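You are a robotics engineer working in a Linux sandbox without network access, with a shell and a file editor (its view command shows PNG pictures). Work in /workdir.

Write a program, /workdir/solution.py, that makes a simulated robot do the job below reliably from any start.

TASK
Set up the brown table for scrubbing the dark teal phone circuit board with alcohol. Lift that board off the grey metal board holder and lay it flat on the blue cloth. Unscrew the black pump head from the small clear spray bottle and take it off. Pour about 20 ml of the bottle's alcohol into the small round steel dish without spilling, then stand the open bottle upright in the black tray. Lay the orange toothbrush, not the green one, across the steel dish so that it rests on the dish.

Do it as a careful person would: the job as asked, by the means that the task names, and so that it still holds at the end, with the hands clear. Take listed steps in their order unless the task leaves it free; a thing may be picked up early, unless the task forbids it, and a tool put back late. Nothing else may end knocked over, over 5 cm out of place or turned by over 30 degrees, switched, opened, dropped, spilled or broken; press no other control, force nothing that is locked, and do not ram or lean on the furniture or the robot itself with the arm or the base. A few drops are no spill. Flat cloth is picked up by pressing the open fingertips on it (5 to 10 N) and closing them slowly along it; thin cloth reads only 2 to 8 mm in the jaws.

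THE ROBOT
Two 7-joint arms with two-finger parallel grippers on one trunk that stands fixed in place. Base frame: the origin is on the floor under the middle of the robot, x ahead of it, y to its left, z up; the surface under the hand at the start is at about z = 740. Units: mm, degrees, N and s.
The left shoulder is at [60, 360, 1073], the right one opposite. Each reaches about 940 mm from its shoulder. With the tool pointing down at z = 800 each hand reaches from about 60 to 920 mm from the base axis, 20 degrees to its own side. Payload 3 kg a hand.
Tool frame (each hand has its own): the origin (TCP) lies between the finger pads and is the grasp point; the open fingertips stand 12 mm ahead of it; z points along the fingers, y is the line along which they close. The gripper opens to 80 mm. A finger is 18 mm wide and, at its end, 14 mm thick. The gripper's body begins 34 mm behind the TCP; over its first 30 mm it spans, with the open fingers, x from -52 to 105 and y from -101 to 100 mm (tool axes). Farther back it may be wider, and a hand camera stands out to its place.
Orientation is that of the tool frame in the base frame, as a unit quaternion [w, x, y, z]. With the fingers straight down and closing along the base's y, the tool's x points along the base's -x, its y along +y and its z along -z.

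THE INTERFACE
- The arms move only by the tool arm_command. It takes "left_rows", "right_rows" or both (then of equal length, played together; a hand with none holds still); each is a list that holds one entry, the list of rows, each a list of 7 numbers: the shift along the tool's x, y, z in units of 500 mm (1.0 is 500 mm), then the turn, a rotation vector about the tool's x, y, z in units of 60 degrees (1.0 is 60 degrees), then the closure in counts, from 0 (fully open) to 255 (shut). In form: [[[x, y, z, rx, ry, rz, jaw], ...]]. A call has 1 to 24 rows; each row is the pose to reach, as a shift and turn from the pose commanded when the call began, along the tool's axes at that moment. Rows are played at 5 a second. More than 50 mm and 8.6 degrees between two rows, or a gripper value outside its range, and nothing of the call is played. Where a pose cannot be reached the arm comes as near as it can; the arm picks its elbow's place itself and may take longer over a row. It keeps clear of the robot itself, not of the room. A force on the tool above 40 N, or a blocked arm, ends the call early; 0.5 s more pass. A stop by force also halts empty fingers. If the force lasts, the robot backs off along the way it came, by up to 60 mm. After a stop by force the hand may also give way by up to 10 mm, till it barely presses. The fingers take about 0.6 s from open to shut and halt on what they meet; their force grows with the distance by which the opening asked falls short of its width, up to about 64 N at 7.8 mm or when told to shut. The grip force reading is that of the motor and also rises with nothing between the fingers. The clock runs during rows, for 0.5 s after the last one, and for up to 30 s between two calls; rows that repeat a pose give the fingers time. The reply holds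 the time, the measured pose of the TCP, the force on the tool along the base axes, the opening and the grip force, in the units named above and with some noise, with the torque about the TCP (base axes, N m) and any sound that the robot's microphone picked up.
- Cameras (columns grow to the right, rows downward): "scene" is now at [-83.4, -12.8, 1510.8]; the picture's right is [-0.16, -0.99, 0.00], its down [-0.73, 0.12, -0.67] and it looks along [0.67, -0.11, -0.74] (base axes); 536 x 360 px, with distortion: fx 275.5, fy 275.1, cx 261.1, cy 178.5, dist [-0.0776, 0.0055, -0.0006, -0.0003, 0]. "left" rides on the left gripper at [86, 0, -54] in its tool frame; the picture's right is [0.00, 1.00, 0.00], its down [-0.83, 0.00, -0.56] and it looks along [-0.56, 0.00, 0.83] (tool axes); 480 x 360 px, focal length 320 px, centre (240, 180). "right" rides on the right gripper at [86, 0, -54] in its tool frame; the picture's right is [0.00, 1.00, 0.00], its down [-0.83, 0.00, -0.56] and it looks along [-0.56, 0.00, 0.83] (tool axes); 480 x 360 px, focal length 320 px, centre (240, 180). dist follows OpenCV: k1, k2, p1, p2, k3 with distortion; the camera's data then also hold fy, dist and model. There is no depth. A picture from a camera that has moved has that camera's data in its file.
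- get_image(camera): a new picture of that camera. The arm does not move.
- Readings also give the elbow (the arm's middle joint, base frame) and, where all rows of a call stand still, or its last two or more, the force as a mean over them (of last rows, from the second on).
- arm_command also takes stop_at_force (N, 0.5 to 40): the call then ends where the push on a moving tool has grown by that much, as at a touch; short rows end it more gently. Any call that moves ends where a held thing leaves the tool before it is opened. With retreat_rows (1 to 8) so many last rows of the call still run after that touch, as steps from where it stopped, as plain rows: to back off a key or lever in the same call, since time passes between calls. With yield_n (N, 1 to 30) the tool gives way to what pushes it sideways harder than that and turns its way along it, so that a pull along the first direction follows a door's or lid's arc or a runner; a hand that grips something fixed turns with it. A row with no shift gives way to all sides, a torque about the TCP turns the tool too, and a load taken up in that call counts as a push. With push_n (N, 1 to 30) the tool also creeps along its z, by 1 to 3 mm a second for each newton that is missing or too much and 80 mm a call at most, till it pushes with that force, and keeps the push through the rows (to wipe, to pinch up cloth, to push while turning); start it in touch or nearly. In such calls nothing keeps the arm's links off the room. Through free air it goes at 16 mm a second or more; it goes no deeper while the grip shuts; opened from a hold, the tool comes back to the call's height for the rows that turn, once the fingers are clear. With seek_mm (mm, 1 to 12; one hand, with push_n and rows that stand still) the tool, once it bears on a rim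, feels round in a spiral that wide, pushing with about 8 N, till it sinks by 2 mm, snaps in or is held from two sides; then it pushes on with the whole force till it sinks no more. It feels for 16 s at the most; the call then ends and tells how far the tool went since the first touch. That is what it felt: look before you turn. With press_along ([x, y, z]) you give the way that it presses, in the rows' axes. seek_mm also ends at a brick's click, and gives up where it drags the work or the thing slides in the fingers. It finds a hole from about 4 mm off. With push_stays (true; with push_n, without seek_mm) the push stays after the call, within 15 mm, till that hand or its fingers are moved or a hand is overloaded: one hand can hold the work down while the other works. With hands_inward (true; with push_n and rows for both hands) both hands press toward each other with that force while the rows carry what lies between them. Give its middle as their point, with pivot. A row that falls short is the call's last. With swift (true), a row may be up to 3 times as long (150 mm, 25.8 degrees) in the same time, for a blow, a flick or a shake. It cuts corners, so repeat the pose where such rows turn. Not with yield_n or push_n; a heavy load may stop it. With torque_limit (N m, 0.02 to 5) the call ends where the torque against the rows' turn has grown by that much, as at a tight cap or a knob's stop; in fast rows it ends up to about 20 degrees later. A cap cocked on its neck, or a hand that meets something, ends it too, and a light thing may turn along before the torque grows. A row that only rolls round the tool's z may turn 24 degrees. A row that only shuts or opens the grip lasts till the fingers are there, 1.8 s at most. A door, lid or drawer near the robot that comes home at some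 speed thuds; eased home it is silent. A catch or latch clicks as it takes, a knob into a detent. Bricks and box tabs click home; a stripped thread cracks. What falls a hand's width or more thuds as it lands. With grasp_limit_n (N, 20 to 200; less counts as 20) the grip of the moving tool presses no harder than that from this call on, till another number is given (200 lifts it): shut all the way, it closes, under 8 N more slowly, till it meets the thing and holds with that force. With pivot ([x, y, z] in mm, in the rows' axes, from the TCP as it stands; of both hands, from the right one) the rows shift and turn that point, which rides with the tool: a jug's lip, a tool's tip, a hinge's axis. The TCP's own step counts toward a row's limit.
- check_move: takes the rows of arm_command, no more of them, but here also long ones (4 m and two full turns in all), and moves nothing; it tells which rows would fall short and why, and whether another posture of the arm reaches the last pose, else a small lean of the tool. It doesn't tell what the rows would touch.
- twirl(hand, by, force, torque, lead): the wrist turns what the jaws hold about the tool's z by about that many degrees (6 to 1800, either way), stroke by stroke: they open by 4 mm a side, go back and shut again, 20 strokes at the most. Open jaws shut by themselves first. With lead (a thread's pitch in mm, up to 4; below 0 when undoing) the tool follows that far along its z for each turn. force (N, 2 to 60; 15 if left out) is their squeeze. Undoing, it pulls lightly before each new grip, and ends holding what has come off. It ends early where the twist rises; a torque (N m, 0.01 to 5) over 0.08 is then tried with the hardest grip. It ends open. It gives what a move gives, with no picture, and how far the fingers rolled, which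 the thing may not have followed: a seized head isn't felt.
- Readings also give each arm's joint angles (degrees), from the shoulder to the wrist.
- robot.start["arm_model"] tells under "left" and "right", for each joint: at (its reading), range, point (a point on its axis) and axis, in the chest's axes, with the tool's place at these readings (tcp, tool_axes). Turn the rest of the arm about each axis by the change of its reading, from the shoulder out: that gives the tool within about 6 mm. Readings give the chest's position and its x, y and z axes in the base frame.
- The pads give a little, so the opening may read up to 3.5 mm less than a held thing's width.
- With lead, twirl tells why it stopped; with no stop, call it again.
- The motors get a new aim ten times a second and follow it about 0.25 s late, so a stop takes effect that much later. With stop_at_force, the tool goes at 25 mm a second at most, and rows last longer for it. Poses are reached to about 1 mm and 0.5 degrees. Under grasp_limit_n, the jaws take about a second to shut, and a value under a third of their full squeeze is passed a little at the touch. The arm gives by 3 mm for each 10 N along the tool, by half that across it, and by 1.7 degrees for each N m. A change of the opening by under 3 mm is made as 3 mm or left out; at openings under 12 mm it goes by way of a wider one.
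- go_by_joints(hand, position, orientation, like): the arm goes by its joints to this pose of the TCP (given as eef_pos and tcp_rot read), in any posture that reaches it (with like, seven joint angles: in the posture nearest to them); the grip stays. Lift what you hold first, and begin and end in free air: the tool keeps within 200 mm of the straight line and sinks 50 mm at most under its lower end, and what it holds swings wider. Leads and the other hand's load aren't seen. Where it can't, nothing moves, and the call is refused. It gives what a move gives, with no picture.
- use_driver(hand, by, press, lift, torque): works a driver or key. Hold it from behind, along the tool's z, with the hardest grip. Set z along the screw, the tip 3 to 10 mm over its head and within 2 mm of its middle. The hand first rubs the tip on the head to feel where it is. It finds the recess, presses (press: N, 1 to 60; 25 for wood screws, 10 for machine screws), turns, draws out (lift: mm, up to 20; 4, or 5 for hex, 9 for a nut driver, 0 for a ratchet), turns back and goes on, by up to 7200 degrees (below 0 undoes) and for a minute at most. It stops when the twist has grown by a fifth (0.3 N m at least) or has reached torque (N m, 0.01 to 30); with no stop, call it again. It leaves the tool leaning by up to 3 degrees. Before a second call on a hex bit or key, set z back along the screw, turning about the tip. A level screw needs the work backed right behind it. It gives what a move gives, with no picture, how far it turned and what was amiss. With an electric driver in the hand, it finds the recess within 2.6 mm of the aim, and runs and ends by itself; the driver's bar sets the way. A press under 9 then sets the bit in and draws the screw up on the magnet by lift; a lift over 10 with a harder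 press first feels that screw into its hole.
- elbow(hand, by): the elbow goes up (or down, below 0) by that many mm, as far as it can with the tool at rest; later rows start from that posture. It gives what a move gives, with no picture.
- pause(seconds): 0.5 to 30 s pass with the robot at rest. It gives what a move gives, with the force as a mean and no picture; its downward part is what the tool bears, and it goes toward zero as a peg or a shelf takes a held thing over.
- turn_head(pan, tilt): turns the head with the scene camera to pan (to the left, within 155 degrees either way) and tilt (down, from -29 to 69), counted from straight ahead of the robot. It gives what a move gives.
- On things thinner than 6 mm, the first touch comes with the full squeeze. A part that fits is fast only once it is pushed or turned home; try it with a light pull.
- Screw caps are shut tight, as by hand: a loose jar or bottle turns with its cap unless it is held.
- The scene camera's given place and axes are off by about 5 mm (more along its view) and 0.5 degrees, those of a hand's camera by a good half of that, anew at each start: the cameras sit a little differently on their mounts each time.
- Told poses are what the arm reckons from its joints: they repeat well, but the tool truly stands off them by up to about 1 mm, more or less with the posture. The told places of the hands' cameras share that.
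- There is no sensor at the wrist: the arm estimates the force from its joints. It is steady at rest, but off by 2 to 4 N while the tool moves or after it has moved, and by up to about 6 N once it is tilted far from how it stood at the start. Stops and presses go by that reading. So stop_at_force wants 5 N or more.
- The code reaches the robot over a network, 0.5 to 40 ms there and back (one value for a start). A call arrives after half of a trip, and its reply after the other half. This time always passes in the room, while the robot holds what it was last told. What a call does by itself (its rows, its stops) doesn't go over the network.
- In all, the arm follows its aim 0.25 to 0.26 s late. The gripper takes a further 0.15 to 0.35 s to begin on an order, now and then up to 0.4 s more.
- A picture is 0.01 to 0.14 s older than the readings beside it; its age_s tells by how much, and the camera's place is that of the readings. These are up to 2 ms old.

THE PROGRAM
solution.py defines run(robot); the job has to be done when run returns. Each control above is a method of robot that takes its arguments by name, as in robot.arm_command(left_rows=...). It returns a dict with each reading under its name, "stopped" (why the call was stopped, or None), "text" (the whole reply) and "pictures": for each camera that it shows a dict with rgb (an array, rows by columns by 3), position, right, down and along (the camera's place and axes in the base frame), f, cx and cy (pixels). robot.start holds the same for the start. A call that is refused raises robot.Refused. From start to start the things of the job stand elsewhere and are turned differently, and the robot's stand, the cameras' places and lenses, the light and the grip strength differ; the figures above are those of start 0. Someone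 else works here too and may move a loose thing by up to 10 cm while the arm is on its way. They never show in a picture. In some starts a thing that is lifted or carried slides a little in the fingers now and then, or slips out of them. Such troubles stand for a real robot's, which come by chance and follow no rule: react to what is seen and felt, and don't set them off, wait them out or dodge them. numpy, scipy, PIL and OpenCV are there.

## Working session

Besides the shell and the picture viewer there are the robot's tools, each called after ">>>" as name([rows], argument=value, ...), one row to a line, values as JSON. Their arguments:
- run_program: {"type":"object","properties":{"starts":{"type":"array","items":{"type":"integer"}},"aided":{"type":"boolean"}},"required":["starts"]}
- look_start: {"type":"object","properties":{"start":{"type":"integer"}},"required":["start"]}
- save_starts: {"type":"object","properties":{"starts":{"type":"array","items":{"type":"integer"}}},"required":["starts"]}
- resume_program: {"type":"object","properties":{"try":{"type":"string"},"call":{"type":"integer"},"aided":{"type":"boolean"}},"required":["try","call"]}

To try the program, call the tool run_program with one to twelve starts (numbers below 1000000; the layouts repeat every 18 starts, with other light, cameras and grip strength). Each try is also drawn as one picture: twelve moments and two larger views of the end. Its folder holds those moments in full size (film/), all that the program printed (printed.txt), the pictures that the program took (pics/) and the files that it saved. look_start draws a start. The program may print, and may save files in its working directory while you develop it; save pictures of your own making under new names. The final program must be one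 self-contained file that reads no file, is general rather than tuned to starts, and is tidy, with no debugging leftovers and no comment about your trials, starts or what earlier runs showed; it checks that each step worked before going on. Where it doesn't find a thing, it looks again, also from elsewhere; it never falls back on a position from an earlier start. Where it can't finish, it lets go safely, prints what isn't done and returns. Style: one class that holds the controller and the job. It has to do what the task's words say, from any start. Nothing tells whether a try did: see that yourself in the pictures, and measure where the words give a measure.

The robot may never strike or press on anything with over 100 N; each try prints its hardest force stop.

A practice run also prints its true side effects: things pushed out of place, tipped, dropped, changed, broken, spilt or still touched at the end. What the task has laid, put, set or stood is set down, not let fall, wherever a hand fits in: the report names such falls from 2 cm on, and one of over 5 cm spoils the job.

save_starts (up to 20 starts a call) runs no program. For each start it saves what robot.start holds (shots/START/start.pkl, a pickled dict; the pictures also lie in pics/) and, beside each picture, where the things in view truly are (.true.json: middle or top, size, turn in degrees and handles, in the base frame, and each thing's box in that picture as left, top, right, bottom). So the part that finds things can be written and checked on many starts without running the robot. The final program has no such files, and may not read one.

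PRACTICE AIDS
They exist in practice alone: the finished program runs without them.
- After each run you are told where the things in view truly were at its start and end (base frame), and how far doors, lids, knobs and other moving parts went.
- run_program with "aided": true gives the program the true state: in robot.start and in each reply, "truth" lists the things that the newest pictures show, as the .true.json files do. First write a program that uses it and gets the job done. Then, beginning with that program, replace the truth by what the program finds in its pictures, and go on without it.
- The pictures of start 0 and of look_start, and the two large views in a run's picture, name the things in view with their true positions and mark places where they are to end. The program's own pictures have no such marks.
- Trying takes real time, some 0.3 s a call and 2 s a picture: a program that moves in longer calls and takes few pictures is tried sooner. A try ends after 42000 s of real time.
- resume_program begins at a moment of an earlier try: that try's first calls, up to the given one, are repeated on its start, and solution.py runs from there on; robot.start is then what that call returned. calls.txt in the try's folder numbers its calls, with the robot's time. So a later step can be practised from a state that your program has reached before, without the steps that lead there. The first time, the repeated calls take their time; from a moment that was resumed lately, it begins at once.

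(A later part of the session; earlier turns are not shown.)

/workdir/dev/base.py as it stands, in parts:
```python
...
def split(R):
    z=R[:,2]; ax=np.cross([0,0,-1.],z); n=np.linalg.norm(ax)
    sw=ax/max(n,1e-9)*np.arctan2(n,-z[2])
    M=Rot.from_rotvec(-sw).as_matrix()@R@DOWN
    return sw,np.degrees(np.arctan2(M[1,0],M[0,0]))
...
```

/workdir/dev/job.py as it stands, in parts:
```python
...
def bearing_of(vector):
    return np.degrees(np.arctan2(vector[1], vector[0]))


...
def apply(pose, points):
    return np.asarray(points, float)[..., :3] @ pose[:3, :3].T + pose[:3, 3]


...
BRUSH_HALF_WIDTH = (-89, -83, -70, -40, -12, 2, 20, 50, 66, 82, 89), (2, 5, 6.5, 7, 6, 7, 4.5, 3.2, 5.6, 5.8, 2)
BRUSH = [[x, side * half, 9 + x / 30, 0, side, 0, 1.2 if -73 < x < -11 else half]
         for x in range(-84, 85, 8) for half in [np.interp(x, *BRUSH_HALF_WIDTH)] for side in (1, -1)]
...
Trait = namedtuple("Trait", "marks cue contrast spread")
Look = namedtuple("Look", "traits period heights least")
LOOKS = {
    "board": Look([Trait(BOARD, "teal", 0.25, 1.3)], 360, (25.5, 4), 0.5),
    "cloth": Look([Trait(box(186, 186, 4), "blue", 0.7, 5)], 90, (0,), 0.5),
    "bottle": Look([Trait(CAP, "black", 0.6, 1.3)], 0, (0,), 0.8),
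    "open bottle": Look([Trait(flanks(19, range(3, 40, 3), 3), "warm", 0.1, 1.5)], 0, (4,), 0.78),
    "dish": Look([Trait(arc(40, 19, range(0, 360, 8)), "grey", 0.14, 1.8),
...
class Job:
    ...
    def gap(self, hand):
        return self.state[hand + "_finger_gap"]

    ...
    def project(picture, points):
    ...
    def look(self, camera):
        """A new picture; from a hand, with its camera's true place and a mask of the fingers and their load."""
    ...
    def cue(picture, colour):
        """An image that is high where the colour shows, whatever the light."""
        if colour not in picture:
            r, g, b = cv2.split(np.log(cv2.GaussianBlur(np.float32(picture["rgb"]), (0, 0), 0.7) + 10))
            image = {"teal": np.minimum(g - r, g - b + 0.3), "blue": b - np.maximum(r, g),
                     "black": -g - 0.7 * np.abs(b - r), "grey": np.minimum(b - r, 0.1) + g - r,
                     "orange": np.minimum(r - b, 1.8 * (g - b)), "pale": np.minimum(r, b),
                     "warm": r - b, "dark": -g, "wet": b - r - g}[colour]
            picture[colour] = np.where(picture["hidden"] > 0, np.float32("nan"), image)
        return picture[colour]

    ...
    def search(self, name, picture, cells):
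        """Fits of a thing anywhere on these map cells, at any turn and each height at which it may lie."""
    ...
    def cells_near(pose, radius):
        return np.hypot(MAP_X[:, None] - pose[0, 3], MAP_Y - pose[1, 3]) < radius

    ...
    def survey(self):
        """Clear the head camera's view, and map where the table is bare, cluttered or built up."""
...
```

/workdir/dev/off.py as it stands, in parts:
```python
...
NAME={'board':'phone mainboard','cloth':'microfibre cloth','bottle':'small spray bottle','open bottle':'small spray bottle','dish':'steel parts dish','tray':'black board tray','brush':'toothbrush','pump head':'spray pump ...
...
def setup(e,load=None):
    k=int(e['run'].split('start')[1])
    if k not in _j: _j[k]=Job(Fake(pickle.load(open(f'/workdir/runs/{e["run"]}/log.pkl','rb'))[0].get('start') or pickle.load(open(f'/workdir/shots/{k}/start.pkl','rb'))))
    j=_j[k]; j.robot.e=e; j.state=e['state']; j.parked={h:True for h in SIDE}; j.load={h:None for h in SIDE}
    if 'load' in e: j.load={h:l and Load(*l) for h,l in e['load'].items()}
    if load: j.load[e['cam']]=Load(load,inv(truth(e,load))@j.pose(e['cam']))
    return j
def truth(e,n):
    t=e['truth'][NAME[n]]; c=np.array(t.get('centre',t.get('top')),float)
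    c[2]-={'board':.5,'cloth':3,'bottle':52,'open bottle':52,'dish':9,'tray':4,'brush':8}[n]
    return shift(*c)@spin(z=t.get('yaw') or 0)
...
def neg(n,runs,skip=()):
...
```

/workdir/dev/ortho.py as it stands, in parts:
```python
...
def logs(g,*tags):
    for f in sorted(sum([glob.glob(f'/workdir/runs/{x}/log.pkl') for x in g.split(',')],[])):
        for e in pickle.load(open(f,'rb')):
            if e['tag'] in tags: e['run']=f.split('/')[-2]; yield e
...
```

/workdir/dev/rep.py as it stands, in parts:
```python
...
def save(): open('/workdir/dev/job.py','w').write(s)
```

>>> run_program(starts=[0,3,7,13], aided=true)

```text
start 0: the program ran to its end; ended at 171 s after 117 calls; force stops 0; side effects: toothbrush was dropped, not set down; picture: runs/031_start0/film.png
truly, at the start (base frame, mm): phone mainboard middle [549.0, 350.0, 766.0], turned -90.0 degrees; microfibre cloth middle [703.0, 48.0, 743.0], its own corners [[605.0, 141.0, 743.0], [609.0, -45.0, 743.0], [795.0, -42.0, 743.0], [791.0, 143.0, 743.0]], 100% lying open; small spray bottle middle [528.0, 0.0, 792.0], turned -90.0 degrees; steel parts dish middle [447.0, 62.0, 749.0], turned -167.0 degrees; black board tray top [694.0, -191.0, 744.0], turned -112.0 degrees; toothbrush middle [438.0, -250.0, 748.0], turned -76.0 degrees; spray pump head middle [528.0, 0.0, 800.0], turned -90.0 degrees; right holder jaw middle [549.0, 321.0, 757.0], slid to 0.0 (shut -4.0, open 16.0); flat precision screwdriver middle [756.0, 194.0, 746.0], turned 14.0 degrees; cross precision screwdriver middle [771.0, 240.0, 746.0], turned -6.0 degrees; circuit board holder middle [529.0, 350.0, 752.0], turned -90.0 degrees; left holder jaw middle [549.0, 379.0, 757.0], slid to 0.0 (shut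 -4.0, open 16.0); holder screw knob middle [549.0, 393.0, 751.0], turned to 0.0 degrees (shut -480.0, open 1920.0); cotton swab middle [726.0, 368.0, 742.0], turned -96.0 degrees; chip clamp slider middle [501.0, 395.0, 757.0], slid to 0.0 (shut 0.0, open 20.0); cotton swab middle [688.0, 429.0, 742.0], turned -138.0 degrees
truly, at the end (base frame, mm): phone mainboard middle [705.0, 45.0, 747.0], turned -63.0 degrees; microfibre cloth middle [703.0, 49.0, 743.0], its own corners [[608.0, 139.0, 743.0], [609.0, -44.0, 743.0], [792.0, -40.0, 743.0], [792.0, 144.0, 743.0]], 100% lying open; small spray bottle middle [528.0, 0.0, 792.0], turned -90.0 degrees; steel parts dish middle [447.0, 62.0, 749.0], turned -167.0 degrees; black board tray top [694.0, -191.0, 744.0], turned -112.0 degrees; toothbrush middle [437.0, -130.0, 747.0], turned -7.0 degrees; chip clamp lever middle [497.0, 333.0, 757.0], turned to 0.0 degrees (shut 0.0, open 80.0); chip clamp slider middle [501.0, 395.0, 757.0], slid to 0.0 (shut 0.0, open 20.0); circuit board holder middle [529.0, 350.0, 752.0], turned -90.0 degrees; left holder jaw middle [549.0, 379.0, 757.0], slid to 0.0 (shut -4.0, open 16.0); right holder jaw middle [549.0, 321.0, 757.0], slid to 0.0 (shut -4.0, open 16.0); holder screw knob middle [549.0, 393.0, 751.0], turned to -0.0 degrees (shut -480.0, open 1920.0); cotton swab middle [688.0, 429.0, 742.0], turned -138.0 degrees; spray pump head middle [528.0, 0.0, 800.0], turned -90.0 degrees; cotton swab middle [726.0, 368.0, 742.0], turned -96.0 degrees; cotton swab middle [762.0, 400.0, 742.0], turned -66.0 degrees
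truly, parts that move: right holder jaw slides from -4 (shut) to 16 (open) mm: 0 at the start, 0 to 0 on the way, 0 at the end; left holder jaw slides from -4 (shut) to 16 (open) mm: 0 at the start, 0 to 0 on the way, 0 at the end; holder screw knob turns from -480 (shut) to 1920 (open) degrees: 0 at the start, 0 to 0 on the way, -0 at the end; chip clamp slider slides from 0 (shut) to 20 (open) mm: 0 at the start, 0 to 0 on the way, 0 at the end; cleaner lid turns from 0 (shut) to 105 (open) degrees: -0 at the start, -0 to -0 on the way, -0 at the end; cleaner start button slides from 0 (shut) to 2 (open) mm: -0 at the start, -0 to -0 on the way, -0 at the end; chip clamp lever turns from 0 (shut) to 80 (open) degrees: 0 at the start, 0 to 0 on the way, 0 at the end; spray button slides from 0 (shut) to 4 (open) mm: -0 at the start, -0 to -0 on the way, -0 at the end
{'board': [116.5409967123416], 'brush': [289.8244765546191]}
[27] DROP board at [549 354 939]
Trouble: the board slipped out of the left hand.
[138] DROP brush at [ 416 -136  962]
Trouble: the brush slipped out of the right hand.
[154] MOVED brush [-1, 120, -1]
[160]   brush #21 REJ 0.37 at [ 474 -136  740] err [37, -6, 1]
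Trouble: the right hand fell short: out of reach.
Trouble: the right hand fell short: out of reach.
Trouble: the right hand fell short: out of reach.
Trouble: the right hand fell short: out of reach.
Trouble: the right hand fell short: out of reach.
Trouble: the right hand fell short: out of reach.
Trouble: the right hand fell short: out of reach.
Trouble: the right hand fell short: out of reach.

start 3: the program ran to its end; ended at 322 s after 247 calls; force stops 0; side effects: board was dropped, not set down; toothbrush was dropped, not set down; picture: runs/031_start3/film.png
truly, at the start (base frame, mm): phone mainboard middle [602.0, 300.0, 766.0], turned -90.0 degrees; microfibre cloth middle [753.0, -2.0, 743.0], its own corners [[655.0, 91.0, 743.0], [659.0, -95.0, 743.0], [845.0, -92.0, 743.0], [841.0, 93.0, 743.0]], 100% lying open; small spray bottle middle [581.0, -50.0, 792.0], turned -90.0 degrees; steel parts dish middle [489.0, 145.0, 749.0], turned 89.0 degrees; black board tray top [949.0, -224.0, 744.0], turned 64.0 degrees; toothbrush middle [471.0, -257.0, 748.0], turned -110.0 degrees; spray button middle [581.0, -50.0, 865.0], slid to -0.0 (shut 0.0, open 4.0); spray pump head middle [581.0, -50.0, 800.0], turned -90.0 degrees; chip clamp lever middle [550.0, 283.0, 757.0], turned to 0.0 degrees (shut 0.0, open 80.0); right holder jaw middle [602.0, 271.0, 757.0], slid to 0.0 (shut -4.0, open 16.0); circuit board holder middle [582.0, 300.0, 752.0], turned -90.0 degrees; left holder jaw middle [602.0, 329.0, 757.0], slid to 0.0 (shut -4.0, open 16.0); chip clamp slider middle [554.0, 345.0, 757.0], slid to 0.0 (shut 0.0, open 20.0); holder screw knob middle [602.0, 343.0, 751.0], turned to 0.0 degrees (shut -480.0, open 1920.0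); flat precision screwdriver middle [806.0, 144.0, 746.0], turned 14.0 degrees; cross precision screwdriver middle [821.0, 190.0, 746.0], turned -6.0 degrees
truly, at the end (base frame, mm): phone mainboard middle [661.0, 227.0, 742.0], turned -102.0 degrees; microfibre cloth middle [753.0, -2.0, 743.0], its own corners [[655.0, 91.0, 743.0], [659.0, -95.0, 743.0], [845.0, -92.0, 743.0], [841.0, 93.0, 743.0]], 100% lying open; small spray bottle middle [581.0, -50.0, 792.0], turned -90.0 degrees; steel parts dish middle [489.0, 145.0, 749.0], turned 89.0 degrees; black board tray top [949.0, -224.0, 744.0], turned 64.0 degrees; toothbrush middle [502.0, -87.0, 747.0], turned -103.0 degrees; holder screw knob middle [601.0, 344.0, 751.0], turned to -0.0 degrees (shut -480.0, open 1920.0); left holder jaw middle [601.0, 331.0, 757.0], slid to -0.0 (shut -4.0, open 16.0); circuit board holder middle [581.0, 301.0, 752.0], turned -90.0 degrees
truly, parts that move: spray button slides from 0 (shut) to 4 (open) mm: -0 at the start, -0 to -0 on the way, -0 at the end; chip clamp lever turns from 0 (shut) to 80 (open) degrees: 0 at the start, 0 to 0 on the way, 0 at the end; right holder jaw slides from -4 (shut) to 16 (open) mm: 0 at the start, 0 to 0 on the way, -0 at the end; left holder jaw slides from -4 (shut) to 16 (open) mm: 0 at the start, 0 to 0 on the way, -0 at the end; chip clamp slider slides from 0 (shut) to 20 (open) mm: 0 at the start, 0 to 0 on the way, 0 at the end; holder screw knob turns from -480 (shut) to 1920 (open) degrees: 0 at the start, 0 to 0 on the way, -0 at the end; cleaner lid turns from 0 (shut) to 105 (open) degrees: -0 at the start, -0 to -0 on the way, -0 at the end; cleaner start button slides from 0 (shut) to 2 (open) mm: -0 at the start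, -0 to -0 on the way, -0 at the end
out of reach.
Trouble: the left hand fell short: out of reach.
Trouble: the left hand fell short: out of reach.
[136] DROP brush at [389  69 961]
Trouble: the brush slipped out of the right hand.
[143] MOVED brush [31, 170, -1]
[146]   brush #22 REJ 0.55 at [ 500 -103  740] err [-1, -17, 1]
[158]   brush #26 REJ 0.34 at [504 -92 740] err [2, -6, 1]
[163]   brush #27 REJ 0.50 at [504 -91 740] err [3, -4, 1]
[164]   brush #28 REJ 0.45 at [504 -93 740] err [2, -6, 1]
[165]   brush #29 REJ 0.42 at [ 491 -128  740] err [-11, -41, 1]
[167]   brush #30 REJ 0.51 at [ 490 -127  740] err [-11, -41, 1]
[172]   brush #31 REJ none
[174]   brush #32 REJ 0.52 at [504 -83 740] err [2, 3, 1]
[177]   brush #33 REJ 0.41 at [492 -85 740] err [-9, 1, 1]
[180]   brush #34 REJ 0.39 at [579 256 740] err [78, 343, 1]
[183]   brush #35 REJ 0.38 at [553 294 740] err [51, 381, 1]
[191]   brush #36 REJ none
[194]   brush #37 REJ 0.18 at [ 493 -180  740] err [-8, -93, 1]
[197]   brush #38 ok 0.57 at [509 -91 740] err [8, -4, 1]
[200]   brush #39 REJ 0.49 at [504 -92 740] err [3, -5, 1]
[203]   brush #40 REJ 0.45 at [623 271 740] err [121, 359, 1]
[207]   brush #41 REJ 0.46 at [627 286 740] err [126, 373, 1]
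[217]   brush #42 REJ 0.29 at [ 959 -499  740] err [458, -413, 1]
[220]   brush #43 REJ none
[223]   brush #44 REJ none
[226]   brush #45 REJ 0.30 at [686 206 740] err [184, 294, 1]
Trouble: the brush was not found.
[244]   brush #50 REJ 0.37 at [506 -89 740] err [4, -3, 1]
[249]   brush #51 REJ 0.44 at [504 -92 740] err [3, -5, 1]
[250]   brush #52 REJ 0.42 at [ 492 -128  740] err [-10, -42, 1]
[252]   brush #53 REJ 0.43 at [504 -92 740] err [3, -5, 1]
[254]   brush #54 REJ 0.41 at [504 -92 740] err [3, -5, 1]
[258]   brush #55 REJ none
[261]   brush #56 REJ 0.51 at [502 -93 740] err [1, -7, 1]
[264]   brush #57 REJ 0.41 at [492 -84 740] err [-9, 3, 1]
[267]   brush #58 REJ 0.39 at [579 256 740] err [78, 343, 1]
[270]   brush #59 REJ 0.39 at [552 357 740] err [50, 444, 1]
[278]   brush #60 REJ none
[281]   brush #61 REJ 0.19 at [ 493 -180  740] err [-9, -93, 1]
[284]   brush #62 ok 0.57 at [510 -90 740] err [8, -3, 1]
[287]   brush #63 REJ 0.45 at [ 492 -128  740] err [-10, -42, 1]
[292]   brush #64 REJ 0.48 at [622 271 740] err [121, 358, 1]
[296]   brush #65 REJ 0.42 at [626 287 740] err [125, 374, 1]
[304]   brush #66 REJ 0.30 at [ 956 -499  740] err [455, -413, 1]
[309]   brush #67 REJ none
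[312]   brush #68 REJ none
[315]   brush #69 REJ none
Trouble: the brush was not found.

start 7: the program ran to its end; ended at 327 s after 240 calls; force stops 0; side effects: board was dropped, not set down; toothbrush was dropped, not set down; picture: runs/031_start7/film.png
truly, at the start (base frame, mm): phone mainboard middle [525.0, 300.0, 766.0], turned -90.0 degrees; microfibre cloth middle [753.0, -2.0, 743.0], its own corners [[655.0, 91.0, 743.0], [659.0, -95.0, 743.0], [845.0, -92.0, 743.0], [841.0, 93.0, 743.0]], 100% lying open; small spray bottle middle [504.0, -50.0, 792.0], turned -90.0 degrees; steel parts dish middle [640.0, 247.0, 749.0], turned 52.0 degrees; black board tray top [757.0, -193.0, 744.0], turned -90.0 degrees; toothbrush middle [595.0, -5.0, 748.0], turned 70.0 degrees; spray button middle [504.0, -50.0, 865.0], slid to -0.0 (shut 0.0, open 4.0); spray pump head middle [504.0, -50.0, 800.0], turned -90.0 degrees; right holder jaw middle [525.0, 271.0, 757.0], slid to 0.0 (shut -4.0, open 16.0); left holder jaw middle [525.0, 329.0, 757.0], slid to 0.0 (shut -4.0, open 16.0); holder screw knob middle [525.0, 343.0, 751.0], turned to 0.0 degrees (shut -480.0, open 1920.0); circuit board holder middle [505.0, 300.0, 752.0], turned -90.0 degrees; chip clamp slider middle [477.0, 345.0, 757.0], slid to 0.0 (shut 0.0, open 20.0); cotton swab middle [738.0, 379.0, 742.0], turned -138.0 degrees; cotton swab middle [776.0, 318.0, 742.0], turned -96.0 degrees; cotton swab middle [812.0, 350.0, 742.0], turned -66.0 degrees
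truly, at the end (base frame, mm): phone mainboard middle [564.0, 301.0, 754.0], turned -66.0 degrees; microfibre cloth middle [753.0, -2.0, 743.0], its own corners [[655.0, 91.0, 743.0], [659.0, -95.0, 743.0], [845.0, -92.0, 743.0], [841.0, 93.0, 743.0]], 100% lying open; small spray bottle middle [504.0, -50.0, 792.0], turned -90.0 degrees; steel parts dish middle [637.0, 245.0, 749.0], turned 38.0 degrees; black board tray top [757.0, -193.0, 744.0], turned -90.0 degrees; toothbrush middle [639.0, 167.0, 747.0], turned -141.0 degrees; chip clamp slider middle [477.0, 345.0, 757.0], slid to 0.0 (shut 0.0, open 20.0); holder screw knob middle [525.0, 343.0, 751.0], turned to 0.0 degrees (shut -480.0, open 1920.0); left holder jaw middle [525.0, 329.0, 757.0], slid to 0.0 (shut -4.0, open 16.0); circuit board holder middle [505.0, 300.0, 752.0], turned -90.0 degrees; right holder jaw middle [525.0, 271.0, 757.0], slid to 0.0 (shut -4.0, open 16.0)
truly, parts that move: spray button slides from 0 (shut) to 4 (open) mm: -0 at the start, -0 to -0 on the way, -0 at the end; right holder jaw slides from -4 (shut) to 16 (open) mm: 0 at the start, 0 to 0 on the way, 0 at the end; left holder jaw slides from -4 (shut) to 16 (open) mm: 0 at the start, 0 to 0 on the way, 0 at the end; holder screw knob turns from -480 (shut) to 1920 (open) degrees: 0 at the start, 0 to 0 on the way, 0 at the end; chip clamp slider slides from 0 (shut) to 20 (open) mm: 0 at the start, 0 to 0 on the way, 0 at the end; chip clamp lever turns from 0 (shut) to 80 (open) degrees: 0 at the start, 0 to 0 on the way, 0 at the end; cleaner lid turns from 0 (shut) to 105 (open) degrees: -0 at the start, -0 to -0 on the way, -0 at the end; cleaner start button slides from 0 (shut) to 2 (open) mm: -0 at the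 start, -0 to -0 on the way, -0 at the end
d #12 ok 0.53 at [894 336 744] err [331, 36, -10]
[102]   board #14 ok 0.51 at [888 375 744] err [324, 74, -10]
[104]   board #15 ok 0.53 at [895 334 744] err [331, 33, -10]
[108]   board #16 ok 0.51 at [888 375 744] err [324, 75, -10]
[110]   board #17 ok 0.54 at [895 334 744] err [331, 34, -10]
[112]   board #18 ok 0.54 at [889 375 744] err [325, 74, -10]
[114]   board #19 ok 0.52 at [888 374 744] err [325, 73, -10]
Trouble: the board is out of reach.
[170] DROP brush at [639 245 835]
Trouble: the brush slipped out of the right hand.
[184]   brush #29 REJ 0.42 at [612 143 740] err [-26, -24, 1]
[187]   brush #30 REJ 0.50 at [634 158 740] err [-5, -8, 1]
[189]   brush #31 REJ 0.49 at [633 158 740] err [-5, -9, 1]
[191]   brush #32 REJ 0.48 at [624 151 740] err [-15, -16, 1]
[197]   brush #33 REJ 0.34 at [ 348 -551  740] err [-291, -718, 1]
[200]   brush #34 REJ none
[203]   brush #35 REJ 0.29 at [555  84 740] err [-83, -83, 1]
[205]   brush #36 REJ 0.44 at [550 275 740] err [-88, 108, 1]
[210]   brush #37 REJ 0.39 at [560 372 740] err [-79, 206, 1]
[217]   brush #38 REJ none
[220]   brush #39 REJ none
[223]   brush #40 REJ 0.45 at [619 148 740] err [-20, -19, 1]
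[226]   brush #41 REJ 0.49 at [608 144 740] err [-31, -23, 1]
[229]   brush #42 REJ 0.50 at [568 303 740] err [-71, 136, 1]
[237]   brush #43 REJ 0.33 at [ 876 -294  740] err [237, -461, 1]
[240]   brush #44 REJ none
[244]   brush #45 REJ none
[247]   brush #46 REJ 0.26 at [701 207 740] err [63, 41, 1]
Trouble: the brush was not found.
[258]   brush #48 REJ 0.42 at [619 148 740] err [-19, -19, 1]
[261]   brush #49 REJ 0.48 at [624 151 740] err [-15, -16, 1]
[263]   brush #50 REJ 0.49 at [624 151 740] err [-14, -15, 1]
[265]   brush #51 REJ 0.49 at [634 158 740] err [-5, -8, 1]
[271]   brush #52 REJ 0.32 at [ 347 -550  740] err [-291, -718, 1]
[274]   brush #53 REJ none
[276]   brush #54 REJ 0.35 at [564 103 740] err [-75, -63, 1]
[279]   brush #55 REJ 0.44 at [550 274 740] err [-89, 107, 1]
[283]   brush #56 REJ 0.38 at [561 370 740] err [-77, 203, 1]
[291]   brush #57 REJ none
[294]   brush #58 REJ none
[297]   brush #59 REJ 0.45 at [618 147 740] err [-21, -19, 1]
[300]   brush #60 REJ 0.47 at [608 143 740] err [-31, -23, 1]
[303]   brush #61 REJ 0.42 at [565 306 740] err [-73, 140, 1]
[311]   brush #62 REJ 0.30 at [ 876 -294  740] err [237, -462, 1]
[314]   brush #63 REJ none
[317]   brush #64 REJ none
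[321]   brush #65 REJ 0.28 at [678 211 740] err [40, 44, 1]
Trouble: the brush was not found.

start 13: the program ran to its end; ended at 341 s after 253 calls; force stops 0; side effects: toothbrush was dropped, not set down; board was dropped, not set down; picture: runs/031_start13/film.png
truly, at the start (base frame, mm): phone mainboard middle [571.0, 306.0, 766.0], turned -90.0 degrees; microfibre cloth middle [753.0, 48.0, 743.0], its own corners [[655.0, 141.0, 743.0], [659.0, -45.0, 743.0], [845.0, -42.0, 743.0], [841.0, 143.0, 743.0]], 100% lying open; small spray bottle middle [550.0, -44.0, 792.0], turned -90.0 degrees; steel parts dish middle [401.0, 56.0, 749.0], turned 45.0 degrees; black board tray top [807.0, -162.0, 744.0], turned -169.0 degrees; toothbrush middle [503.0, -182.0, 748.0], turned 39.0 degrees; spray button middle [550.0, -44.0, 865.0], slid to -0.0 (shut 0.0, open 4.0); spray pump head middle [550.0, -44.0, 800.0], turned -90.0 degrees; right holder jaw middle [571.0, 277.0, 757.0], slid to 0.0 (shut -4.0, open 16.0); left holder jaw middle [571.0, 335.0, 757.0], slid to 0.0 (shut -4.0, open 16.0); circuit board holder middle [551.0, 306.0, 752.0], turned -90.0 degrees; holder screw knob middle [571.0, 349.0, 751.0], turned to 0.0 degrees (shut -480.0, open 1920.0); chip clamp slider middle [523.0, 351.0, 757.0], slid to 0.0 (shut 0.0, open 20.0); flat precision screwdriver middle [806.0, 194.0, 746.0], turned 14.0 degrees; cross precision screwdriver middle [821.0, 240.0, 746.0], turned -6.0 degrees; board tray middle [807.0, -162.0, 747.0], turned -169.0 degrees
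truly, at the end (base frame, mm): phone mainboard middle [754.0, 104.0, 747.0], turned -78.0 degrees; microfibre cloth middle [752.0, 49.0, 743.0], its own corners [[654.0, 141.0, 743.0], [659.0, -44.0, 743.0], [845.0, -40.0, 743.0], [840.0, 145.0, 743.0]], 100% lying open; small spray bottle middle [550.0, -44.0, 792.0], turned -90.0 degrees; steel parts dish middle [401.0, 56.0, 749.0], turned 45.0 degrees; black board tray top [807.0, -162.0, 744.0], turned -169.0 degrees; holder screw knob middle [571.0, 349.0, 751.0], turned to 0.0 degrees (shut -480.0, open 1920.0); left holder jaw middle [571.0, 335.0, 757.0], slid to 0.0 (shut -4.0, open 16.0); circuit board holder middle [551.0, 306.0, 752.0], turned -90.0 degrees; right holder jaw middle [571.0, 277.0, 757.0], slid to -0.0 (shut -4.0, open 16.0)
truly, parts that move: spray button slides from 0 (shut) to 4 (open) mm: -0 at the start, -0 to -0 on the way, -0 at the end; right holder jaw slides from -4 (shut) to 16 (open) mm: 0 at the start, 0 to 0 on the way, -0 at the end; left holder jaw slides from -4 (shut) to 16 (open) mm: 0 at the start, 0 to 0 on the way, 0 at the end; holder screw knob turns from -480 (shut) to 1920 (open) degrees: 0 at the start, 0 to 0 on the way, 0 at the end; chip clamp slider slides from 0 (shut) to 20 (open) mm: 0 at the start, 0 to 0 on the way, 0 at the end; cleaner lid turns from 0 (shut) to 105 (open) degrees: -0 at the start, -0 to -0 on the way, -0 at the end; chip clamp lever turns from 0 (shut) to 80 (open) degrees: 0 at the start, 0 to 0 on the way, 0 at the end; cleaner start button slides from 0 (shut) to 2 (open) mm: -0 at the start, -0 to -0 on the way, -0 at the end
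 slipped out of the left hand.
[55]   board #5 REJ 0.27 at [561 303 765] err [-193, 201, 19]
[72]   board #9 REJ 0.49 at [755  98 744] err [0, -5, -2]
[76]   board #10 REJ 0.46 at [755 104 744] err [1, 1, -2]
[83]   board #12 REJ 0.48 at [754  99 744] err [0, -4, -2]
[87]   board #13 REJ 0.47 at [755 103 744] err [1, 1, -2]
Trouble: something is in the way at the board.
Trouble: something is in the way at the board.
[172] DROP brush at [359  72 961]
Trouble: the brush slipped out of the right hand.
[182]   brush #30 REJ none
[188]   brush #31 REJ 0.48 at [779  44 740] err [586, 86, 695]
[193]   brush #32 REJ 0.42 at [608 376 740] err [415, 417, 695]
[202]   brush #33 REJ 0.31 at [ 354 -529  740] err [160, -488, 695]
[204]   brush #34 REJ 0.26 at [ 360 -336  740] err [166, -295, 695]
[207]   brush #35 REJ none
[210]   brush #36 REJ 0.40 at [566 244 740] err [372, 285, 695]
[214]   brush #37 REJ 0.36 at [524 357 740] err [330, 398, 695]
[222]   brush #38 REJ none
[224]   brush #39 REJ none
[227]   brush #40 REJ 0.43 at [774  45 740] err [580, 86, 695]
[230]   brush #41 REJ 0.39 at [527 249 740] err [333, 290, 695]
[233]   brush #42 REJ 0.41 at [569 300 740] err [375, 342, 695]
[243]   brush #43 REJ 0.34 at [ 945 -537  740] err [751, -496, 695]
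[247]   brush #44 REJ none
[251]   brush #45 REJ 0.48 at [777  45 740] err [584, 86, 695]
[255]   brush #46 REJ 0.45 at [750 103 740] err [556, 145, 695]
Trouble: the brush was not found.
[264]   brush #48 REJ none
[270]   brush #49 REJ 0.49 at [780  44 740] err [586, 86, 695]
[273]   brush #50 REJ 0.39 at [608 372 740] err [415, 414, 695]
[276]   brush #51 REJ 0.35 at [786  40 740] err [592, 81, 695]
[283]   brush #52 REJ 0.31 at [ 356 -485  740] err [163, -444, 695]
[286]   brush #53 REJ 0.25 at [ 360 -327  740] err [167, -287, 695]
[289]   brush #54 REJ none
[292]   brush #55 REJ 0.41 at [540 278 740] err [346, 319, 695]
[296]   brush #56 REJ 0.35 at [524 358 740] err [330, 399, 695]
[304]   brush #57 REJ 0.41 at [ 725 -537  740] err [532, -496, 695]
[307]   brush #58 REJ none
[310]   brush #59 REJ 0.46 at [774  45 740] err [580, 86, 695]
[312]   brush #60 REJ 0.42 at [513 293 740] err [319, 335, 695]
[316]   brush #61 REJ 0.41 at [569 300 740] err [375, 341, 695]
[324]   brush #62 REJ 0.32 at [ 927 -537  740] err [733, -497, 695]
[327]   brush #63 REJ none
[330]   brush #64 REJ 0.48 at [776  45 740] err [583, 86, 695]
[335]   brush #65 REJ 0.43 at [765 102 740] err [571, 143, 695]
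Trouble: the brush was not found.
```

```bash
cd /workdir && cat > /tmp/t.py <<'EOF'
exec(open('/workdir/dev/off.py').read())
from PIL import Image
def L(k): return pickle.load(open(f'/workdir/runs/031_start{k}/log.pkl','rb'))
L0,L3,L7,L13=L(0),L(3),L(7),L(13)
ims=[L0[20],L3[27],L7[30],L3[6],L7[6],L13[9]]
o=np.vstack([np.hstack([e['pic']['rgb'][:,:480] for e in ims[k:k+3]]) for k in (0,3)])
Image.fromarray(o).save('/tmp/o.png')
for e,n in zip(ims,['brush']*3+['board']*3): print(e['tag'],e['truth'][NAME[n]])
EOF
python3 /tmp/t.py; grep -A22 "DROP brush" runs/031_start0/trace.txt | tail -14; grep -A22 "DROP board" runs/031_start3/trace.txt | cut -c1-110
```

```text
locate:brush {'name': 'toothbrush', 'centre': [437.0, -130.0, 747.0], 'size': [179.0, 15.0, 16.0], 'yaw': -7.0, 'tilt': 90, 'foot_top_z': [738.0, 755.0]}
locate:brush {'name': 'toothbrush', 'centre': [502.0, -87.0, 747.0], 'size': [179.0, 15.0, 16.0], 'yaw': -103.0, 'tilt': 90, 'foot_top_z': [738.0, 755.0]}
locate:brush {'name': 'toothbrush', 'centre': [639.0, 167.0, 747.0], 'size': [179.0, 15.0, 16.0], 'yaw': -141.0, 'tilt': 172, 'foot_top_z': [732.0, 763.0]}
locate:cloth {'name': 'phone mainboard', 'centre': [661.0, 227.0, 742.0], 'size': [118.0, 50.0, 3.0], 'yaw': -102.0, 'tilt': 0, 'foot_top_z': [740.0, 743.0]}
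locate:cloth {'name': 'phone mainboard', 'centre': [564.0, 301.0, 754.0], 'size': [118.0, 50.0, 3.0], 'yaw': -66.0, 'tilt': 30, 'foot_top_z': [737.0, 771.0]}
approach:board {'name': 'phone mainboard', 'centre': [755.0, 103.0, 747.0], 'size': [118.0, 50.0, 3.0], 'yaw': -79.0, 'tilt': 0, 'foot_top_z': [745.0, 749.0]}
[158] look 20 right locate:brush L[ 390  490 1100] R[ 379 -251  962]
[158]   brush #20 ok 0.68 at [ 434 -133  740] err [-3, -4, 1]
[159]     r move [ 376 -133  962] e0.5/0.4 j[ 25 -17  10 155   4  42  32] g16.8 
[160]     r move [ 376 -133  962] e0.5/0.3 j[ 25 -18  10 155   4  42  32] g16.8 
[160] look 21 right locate:brush L[ 390  490 1100] R[ 376 -134  961]
[160]   brush #21 REJ 0.37 at [ 474 -136  740] err [37, -6, 1]
[166]     r move [392 381 961] e25.8/0.6 j[ 57  50  17  61 -29  66  79] g16.8 
[167]     r move [ 373  355 1021] e49.3/0.0 j[ 57  49  18  61 -29  67  79] g16.8 
[168]     r move [ 370  355 1031] e60.2/0.0 j[ 57  49  18  61 -29  67  79] g16.8 
[169]     r move [ 385  355 1000] e26.7/0.0 j[ 57  49  18  61 -29  67  79] g16.8 
[169]     r move [ 370  355 1031] e60.0/0.0 j[ 57  49  18  61 -29  67  79] g16.8 
[170]     r move [ 370  355 1031] e60.0/0.0 j[ 57  49  18  61 -29  67  79] g16.8 
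[171]     r move [ 370  355 1031] e59.9/0.0 j[ 57  49  18  61 -29  67  79] g16.8 
[171]     r move [ 370  355 1031] e60.1/0.0 j[ 57  49  18  61 -29  67  79] g16.8 
[29] DROP board at [715 154 939]
[35]     l move [715 170 997] e0.8/0.0 j[  8  25   5  95  14  56 -85] g16.0 
[38] MOVED board [59, -73, -24]
[38] look 3 scene survey: L[ 389  490 1100] R[ 389 -490 1099]
[42]     l move [543 298 987] e0.7/0.2 j[  6  -3   0 136   0  47   7] g16.0 
[42] look 4 left locate:board L[543 298 988] R[ 389 -490 1099]
[42]   board #4 ok 0.88 at [660 228 744] err [-1, 2, 2]
[44]     l move [602 228 988] e0.4/0.5 j[ 10   7   3 122   0  50  13] g16.0 
[45]     l move [602 228 966] e0.5/0.3 j[ 10   9   3 123   0  47  14] g16.0 
[45] look 5 left locate:board L[601 228 966] R[ 389 -490 1099]
[45]   board #5 ok 0.86 at [660 228 744] err [-1, 1, 2]
[48]     l move [689  -2 966] e1.7/0.3 j[24 38  7 78 -5 63 33] g16.0 
[49]     l move [689  -2 962] e0.7/0.3 j[24 38  7 79 -5 62 32] g16.0 
[49] look 6 left locate:cloth L[689  -3 962] R[ 389 -490 1099]
[49]   cloth #6 ok 0.88 at [755  -3 740] err [2, -2, 0]
[51]     l move [689  -3 966] e0.8/0.0 j[24 37  7 79 -5 63 32] g62.0 
[53]     l move [602 227 966] e1.2/0.3 j[  9   9   4 123   0  47  14] g62.0 
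[54]     l move [602 227 966] e1.2/0.2 j[  9   9   4 123  -1  47  14] g62.0 
[54] look 7 left locate:board L[603 227 966] R[ 389 -490 1099]
[54]   board #7 ok 0.85 at [660 228 744] err [-1, 1, 2]
[59]     l move [661 233 966] e0.6/0.3 j[ -6  19  16 110  12  52 -99] g62.0 
[62]     l move [661 233 800] e0.9/0.2 j[  -5   36   15  111   10   34 -102] g62.0 
[62] look 8 left approach:board L[662 234 801] R[ 389 -490 1099]
```

View /tmp/o.png

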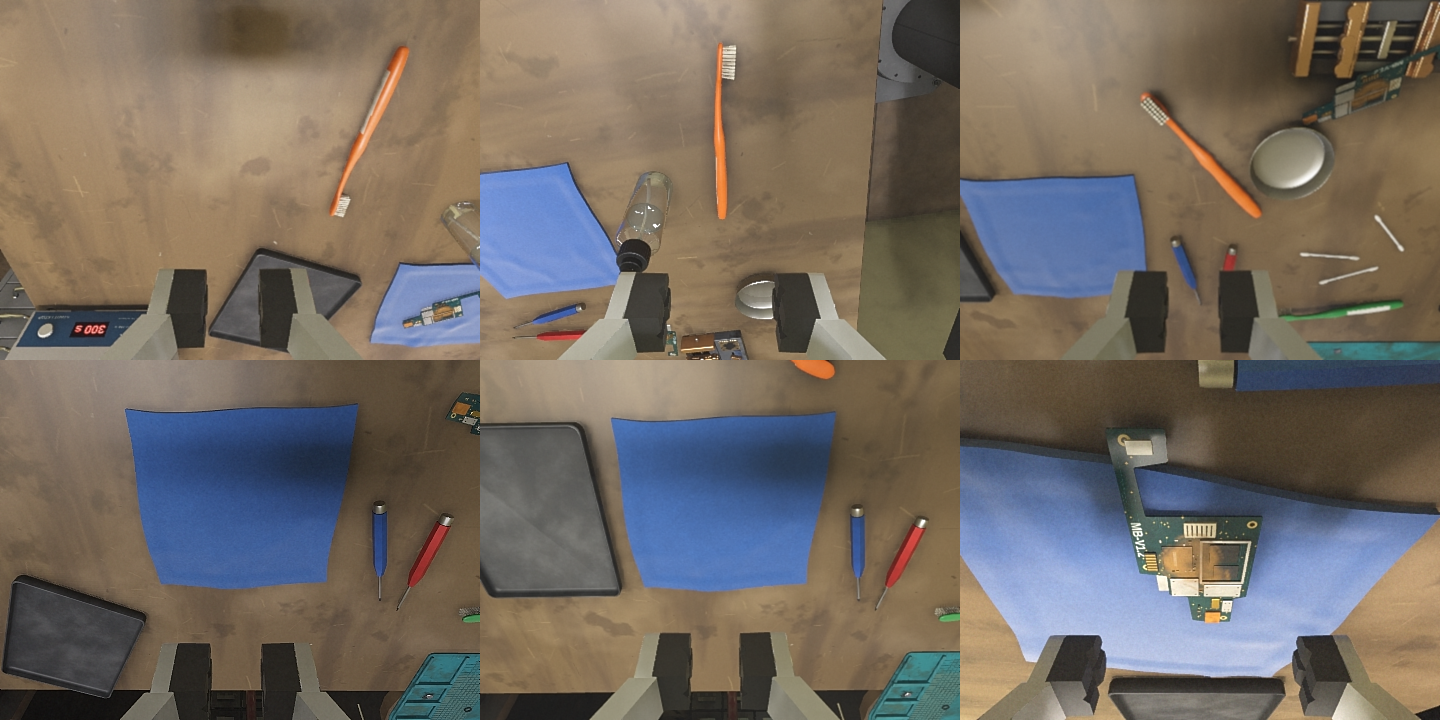

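```bash
cd /workdir && grep -A42 "DROP board" runs/031_start3/trace.txt | cut -c1-110 | tail -20; grep -B3 -A32 "DROP board" runs/031_start13/trace.txt | cut -c1-110 | grep -v look | tail -16; grep -A60 "DROP board" runs/031_start7/trace.txt | grep "board #" | head -5
```

```text
[62]   board #8 ok 0.79 at [660 228 744] err [0, 1, 2]
[62]     l move [662 234 764] e11.1/0.9 j[  -5   40   15  109    9   33 -102] g62.6 
[64]     l move [667 248 833] e12.4/1.1 j[  -6   34   14  111   11   37 -104] g62.0 
[66]     l move [668 265 879] e0.7/0.0 j[  -8   27   15  111   11   43 -105] g62.0 
[68]     l move [ 667  265 1000] e0.8/0.2 j[  -9   17   16  107   12   57 -102] g62.0 
[70] look 9 scene survey: L[ 390  490 1100] R[ 390 -489 1099]
[75]     l move [602 228 966] e0.6/0.2 j[  9   9   4 123   0  47  14] g62.0 
[75] look 10 left locate:board L[603 228 965] R[ 389 -490 1099]
[75]   board #10 ok 0.86 at [660 228 744] err [-1, 1, 2]
[78]     l move [697  -3 965] e0.9/0.7 j[26 39  4 76 -3 64 31] g62.0 
[78]     l move [697  -3 962] e0.7/0.4 j[26 39  4 77 -3 63 31] g62.0 
[78] look 11 left locate:cloth L[697  -4 962] R[ 389 -489 1100]
[78]   cloth #11 ok 0.88 at [755  -3 740] err [3, -2, 0]
[80]     l move [697  -4 966] e0.1/0.0 j[26 39  4 76 -3 63 31] g62.0 
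[83]     l move [602 228 965] e1.3/0.3 j[ 12   8   0 123   0  47  13] g62.0 
[83]     l move [602 228 966] e0.6/0.5 j[ 12   9   0 123   0  48  13] g62.0 
[83] look 12 left locate:board L[603 228 966] R[ 389 -489 1100]
[83]   board #12 ok 0.85 at [660 228 744] err [-1, 1, 2]
[88]     l move [661 233 966] e0.4/0.2 j[  -4   18   13  110   13   52 -100] g62.0 
[91]     l move [661 233 800] e0.6/0.3 j[  -3   36   13  111   12   34 -103] g62.0 
[61]     l move [696  48 962] e1.1/0.2 j[20 34  7 85 -4 60 28] g15.9 
[61]   cloth #7 ok 0.87 at [754  47 740] err [2, -1, 0]
[64]     l move [696  49 966] e0.1/0.1 j[20 34  7 85 -4 60 28] g61.8 
[65]     l move [698 104 966] e0.7/0.3 j[15 30  7 91 -4 58 24] g61.8 
[65]     l move [698 104 966] e0.7/0.6 j[16 30  6 91 -4 59 24] g61.8 
[65]   board #8 ok 0.89 at [756 105 744] err [2, 2, -2]
[70]     l move [755 111 965] e1.4/0.5 j[ -2  38  25  84  -2  52 -60] g61.8 
[72]     l move [755 111 800] e0.7/0.3 j[  0  53  21  84  -5  37 -61] g61.8 
[72]   board #9 REJ 0.49 at [755  98 744] err [0, -5, -2]
[74]     l move [754 111 966] e0.9/0.4 j[ -2  38  25  84  -2  52 -60] g61.8 
[76]     l move [745 162 965] e0.3/0.2 j[  1  36  18  83 -12  61 -55] g61.8 
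[76]     l move [745 162 966] e0.3/0.2 j[  1  36  18  83 -12  62 -55] g61.8 
[76]   board #10 REJ 0.46 at [755 104 744] err [1, 1, -2]
[78]     l move [722 179 965] e0.3/0.3 j[  0  31  19  91 -11  59 -56] g61.8 
[79]     l move [722 179 966] e0.1/0.3 j[  0  31  19  91 -11  59 -56] g61.8 
[79]   board #11 ok 0.60 at [755 103 744] err [0, 0, -2]
[51]   board #4 ok 0.53 at [573 301 744] err [10, 0, -10]
[54]   board #5 ok 0.55 at [571 301 744] err [8, 0, -10]
[66]   board #7 ok 0.56 at [571 301 744] err [8, 0, -10]
[72]   board #8 REJ 0.30 at [569 293 744] err [5, -7, -10]
[76]   board #9 REJ 0.42 at [564 294 744] err [1, -7, -10]
```

```bash
cd /workdir && cat > dev/t7.py <<'EOF'
exec(open('/workdir/dev/off.py').read())
def samples(runs):
    S=[]
    for f in sorted(sum([glob.glob(f'/workdir/runs/{x}/log.pkl') for x in runs.split(',')],[])):
        for e in pickle.load(open(f,'rb')):
            e['run']=f.split('/')[-2]
            if e['cam']!='right' or not e['tag'].endswith(':brush') or 'toothbrush' not in e['truth']: continue
            T=truth(e,'brush')
            if not 735<T[2,3]<760: continue
            j=setup(e); p=j.look('right'); u,v=j.project(p,apply(T,[[0,0,8]]))
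            if 120<u[0]<360 and 60<v[0]<240: S.append((e,j,p,T))
    return S
S=samples('027_start1*,028*,029*,030*,031*')
def test(look,neg_too=True):
    LOOKS['brush']=look; R={}
    for e,j,p,T in S:
        f=j.search('brush',p,j.cells_near(T,70)); q=inv(T)@f[0][1]
        k=('roll' if e['truth']['toothbrush']['tilt']>30 else 'laid' if T[2,3]>748 else 'flat')+('' if e['tag'].startswith('loc') else '_near')
        a=abs(bearing_of(q[:2,0])); R.setdefault(k,[]).append((f[0][0],abs(q[0,3]),abs(q[1,3]),min(a,180-a),a>90))
    for k,r in R.items():
        r=np.array(r,float); print(k,len(r),'score',np.round(np.percentile(r[:,0],[0,10,50]),2),'max err',np.round(r[:,1:4].max(0),1),'rev',int(r[:,4].sum()))
    if neg_too: neg('brush','030_start1*,031_start13,031_start7')
if __name__=='__main__':
    def marks(tol,gap=(-70,-14)):
        B=[[x,s*h,9+x/30,0,s,0,h] for x in range(-84,85,6) if not gap[0]<x<gap[1] for h in [np.interp(x,*BRUSH_HALF_WIDTH)] for s in (1,-1)]
        B=[[x,y+b*tol,z,a,b,c,d+tol] for x,y,z,a,b,c,d in B]
        return B+[[x,y,z,w,0,0,8] for x,z,w in ((-89,6,-1),(89,13,1)) for y in (-2,-1,0,1,2)]
    test(LOOKS['brush'])
    test(Look([Trait(BRUSH,'orange',.4,1.3)],360,(0,),.5))
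    test(Look([Trait(marks(0),'orange',.4,2.9)],360,(0,),.5))
    test(Look([Trait(marks(0),'orange',.6,2.9)],360,(0,),.5))
EOF
time python3 dev/t7.py
```

```text
flat 27 score [0.7  0.81 0.86] max err [2.9 1.8 1.6] rev 0
flat_near 30 score [0.91 0.94 0.96] max err [3.  1.3 1.4] rev 0
laid 17 score [0.62 0.66 0.77] max err [17.7  4.8  1.4] rev 0
roll 25 score [0.37 0.41 0.48] max err [43.   9.5  5.8] rev 15
roll_near 2 score [0.36 0.36 0.36] max err [9.8 6.8 2.6] rev 1
NEG brush 66 [(0.49, '3locate:brush'), (0.48, '3locate:cloth'), (0.48, '3locate:cloth'), (0.48, '3locate:brush'), (0.48, '3locate:brush'), (0.48, '3locate:brush')]
flat 27 score [0.49 0.67 0.74] max err [76.4  1.8  1.6] rev 1
flat_near 30 score [0.85 0.88 0.94] max err [3.  1.3 1.4] rev 0
laid 17 score [0.62 0.63 0.7 ] max err [75.5  4.4  1.4] rev 8
roll 25 score [0.58 0.6  0.68] max err [76.7  2.7  4.2] rev 5
roll_near 2 score [0.62 0.62 0.63] max err [4.6 1.4 1.8] rev 2
NEG brush 66 [(0.46, '7locate:board'), (0.46, '3locate:brush'), (0.44, '7locate:board'), (0.43, '3locate:brush'), (0.43, '3locate:brush'), (0.39, '3locate:brush')]
flat 27 score [0.65 0.75 0.9 ] max err [75.9  3.2  4.8] rev 12
flat_near 30 score [0.75 0.87 0.96] max err [74.5  1.6  7. ] rev 4
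laid 17 score [0.82 0.87 0.93] max err [71.1  4.8  1.2] rev 8
roll 25 score [0.81 0.87 0.93] max err [5.2 2.4 4.6] rev 20
roll_near 2 score [0.98 0.98 0.98] max err [3.5 1.6 4.2] rev 2
NEG brush 66 [(0.65, '3locate:brush'), (0.64, '3locate:brush'), (0.56, '3locate:brush'), (0.56, '3locate:brush'), (0.56, '3locate:brush'), (0.56, '1locate:board')]
flat 27 score [0.55 0.65 0.81] max err [76.3  6.   4.8] rev 14
flat_near 30 score [0.71 0.81 0.92] max err [78.3  2.8  7.8] rev 15
laid 17 score [0.69 0.76 0.84] max err [72.   4.4  1.2] rev 8
roll 25 score [0.71 0.77 0.86] max err [71.4  2.4  4.2] rev 18
roll_near 2 score [0.93 0.93 0.93] max err [3.5 1.6 4.2] rev 2
NEG brush 57 [(0.53, '3locate:brush'), (0.53, '3locate:brush'), (0.52, '3locate:brush'), (0.51, '3locate:brush'), (0.46, '3locate:brush'), (0.46, '1locate:board')]
real	1m34.373s
user	1m27.060s
sys	0m11.132s
```

```bash
cd /workdir && sed -i 's/"warm": r - b, "dark": -g,/"warm": r - b, "red": r, "dark": -g,/' dev/job.py && cat > /tmp/t.py <<'EOF'
exec(open('/workdir/dev/t7.py').read().split("if __name__")[0])
def marks(gap=(0,0),n=3,step=6):
    B=[[x,s*h,9+x/30,0,s,0,h] for x in range(-84,85,step) if not gap[0]<x<gap[1] for h in [np.interp(x,*BRUSH_HALF_WIDTH)] for s in (1,-1)]
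    return B+[[x,y,z,w,0,0,8] for x,z,w in ((-89,6,-1),(89,13,1)) for y in np.linspace(-2,2,n)]
test(Look([Trait(marks(n=7),'orange',.4,2.5)],360,(0,),.5))
test(Look([Trait(marks((-70,-14)),'orange',.4,2.5),Trait(marks(n=7),'red',.3,2.5)],360,(0,),.5))
test(Look([Trait(marks((-70,-14)),'orange',.4,2),Trait(marks(n=7),'red',.3,2)],360,(0,),.5))
EOF
time python3 /tmp/t.py
```

```text
flat 27 score [0.53 0.63 0.73] max err [76.8  5.6  6. ] rev 9
flat_near 30 score [0.58 0.6  0.74] max err [68.3  5.   7.2] rev 2
laid 17 score [0.67 0.7  0.77] max err [71.6  3.8  3. ] rev 11
roll 25 score [0.77 0.83 0.87] max err [2.8 2.3 4.2] rev 0
roll_near 2 score [0.92 0.92 0.92] max err [10.1  0.3  4.2] rev 0
NEG brush 66 [(0.54, '3locate:brush'), (0.51, '3locate:brush'), (0.5, '3locate:brush'), (0.49, '3locate:brush'), (0.49, '1stand_bottle:'), (0.45, '7locate:board')]
flat 27 score [0.69 0.84 0.93] max err [3.6 1.9 1.2] rev 0
flat_near 30 score [0.76 0.94 0.98] max err [6.3 1.4 1.4] rev 0
laid 17 score [0.66 0.74 0.86] max err [20.1  4.8  1. ] rev 0
roll 25 score [0.77 0.81 0.85] max err [3.6 2.7 4.2] rev 0
roll_near 2 score [0.92 0.92 0.92] max err [9.6 0.3 4.2] rev 0
NEG brush 66 [(0.53, '3locate:brush'), (0.52, '3locate:brush'), (0.48, '7locate:board'), (0.48, '3locate:brush'), (0.48, '3locate:brush'), (0.48, '1stand_bottle:')]
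flat 27 score [0.68 0.83 0.92] max err [3.3 2.6 1.2] rev 0
flat_near 30 score [0.77 0.95 0.98] max err [6.  1.1 1.4] rev 0
laid 17 score [0.63 0.7  0.84] max err [20.1  4.4  2. ] rev 0
roll 25 score [0.72 0.79 0.81] max err [3.7 3.  4.2] rev 0
roll_near 2 score [0.85 0.85 0.85] max err [10.2  0.7  4.2] rev 0
NEG brush 66 [(0.5, '3locate:brush'), (0.49, '3locate:brush'), (0.48, '3locate:brush'), (0.47, '3locate:brush'), (0.46, '1stand_bottle:'), (0.44, '7locate:dish')]
real	1m52.299s
user	1m45.399s
sys	0m12.928s
```

```bash
cd /workdir && cat > /tmp/t.py <<'EOF'
exec(open('/workdir/dev/off.py').read())
seen=set()
for e in logs('025*,027*,028*,029*,030*','survey:'):
    if e['run'] in seen or e['state']['t']>20: continue
    seen.add(e['run'])
    j=setup(e); j.overview=None; j.survey(); f=j.search('bottle',j.overview,j.top)
    T=truth(e,'bottle') if NAME['bottle'] in e['truth'] else None
    print(e['run'][4:],[(round(float(s),2),int(norm((p-T)[:2,3])) if T is not None else np.int_(p[:2,3]).tolist()) for s,p in f[:3]], 'tall',int(j.tall.sum()))
EOF
python3 /tmp/t.py
```

```text
start12 [(0.91, 20), (0.82, 15), (0.63, 368)] tall 10796
start13 [(0.95, 6), (0.66, 527), (0.65, 535)] tall 11942
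start14 [(0.91, 8), (0.85, 10), (0.66, 498)] tall 11997
start7 [(0.95, 13), (0.7, 278), (0.65, 230)] tall 11262
start9 [(0.93, 9), (0.65, 526), (0.64, 365)] tall 17410
start12 [(0.91, 21), (0.61, 494), (0.61, 495)] tall 10770
start15 [(0.93, 7), (0.81, 8), (0.65, 474)] tall 11044
start16 [(0.93, 12), (0.78, 7), (0.66, 527)] tall 7017
start17 [(0.92, 11), (0.86, 15), (0.64, 463)] tall 8784
start9 [(0.91, 9), (0.66, 552), (0.64, 366)] tall 17382
start0 [(0.96, 12), (0.67, 461), (0.67, 263)] tall 17223
start1 [(0.92, 7), (0.85, 2), (0.68, 504)] tall 6803
start15 [(0.94, 8), (0.81, 8), (0.64, 519)] tall 11111
start17 [(0.93, 10), (0.85, 15), (0.63, 463)] tall 8767
start2 [(0.95, 6), (0.94, 4), (0.67, 494)] tall 7728
start9 [(0.92, 9), (0.65, 551), (0.63, 529)] tall 17396
start0 [(0.97, 12), (0.65, 263), (0.63, 430)] tall 17199
start3 [(0.96, 8), (0.64, 419), (0.63, 505)] tall 11206
start4 [(0.96, 12), (0.65, 298), (0.64, 520)] tall 7118
start5 [(0.91, 5), (0.64, 523), (0.63, 551)] tall 12460
start6 [(0.96, 15), (0.89, 20), (0.65, 515)] tall 8960
start8 [(0.95, 14), (0.68, 293), (0.61, 293)] tall 11312
start10 [(0.95, 6), (0.65, 19), (0.63, 346)] tall 10267
start11 [(0.94, 11), (0.63, 528), (0.63, 559)] tall 9779
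start21 [(0.95, 9), (0.88, 15), (0.65, 422)] tall 9509
start30 [(0.94, 8), (0.63, 527), (0.63, 525)] tall 10041
start5 [(0.91, 5), (0.64, 523), (0.63, 551)] tall 12460
start6 [(0.95, 14), (0.64, 515), (0.63, 556)] tall 8948
```

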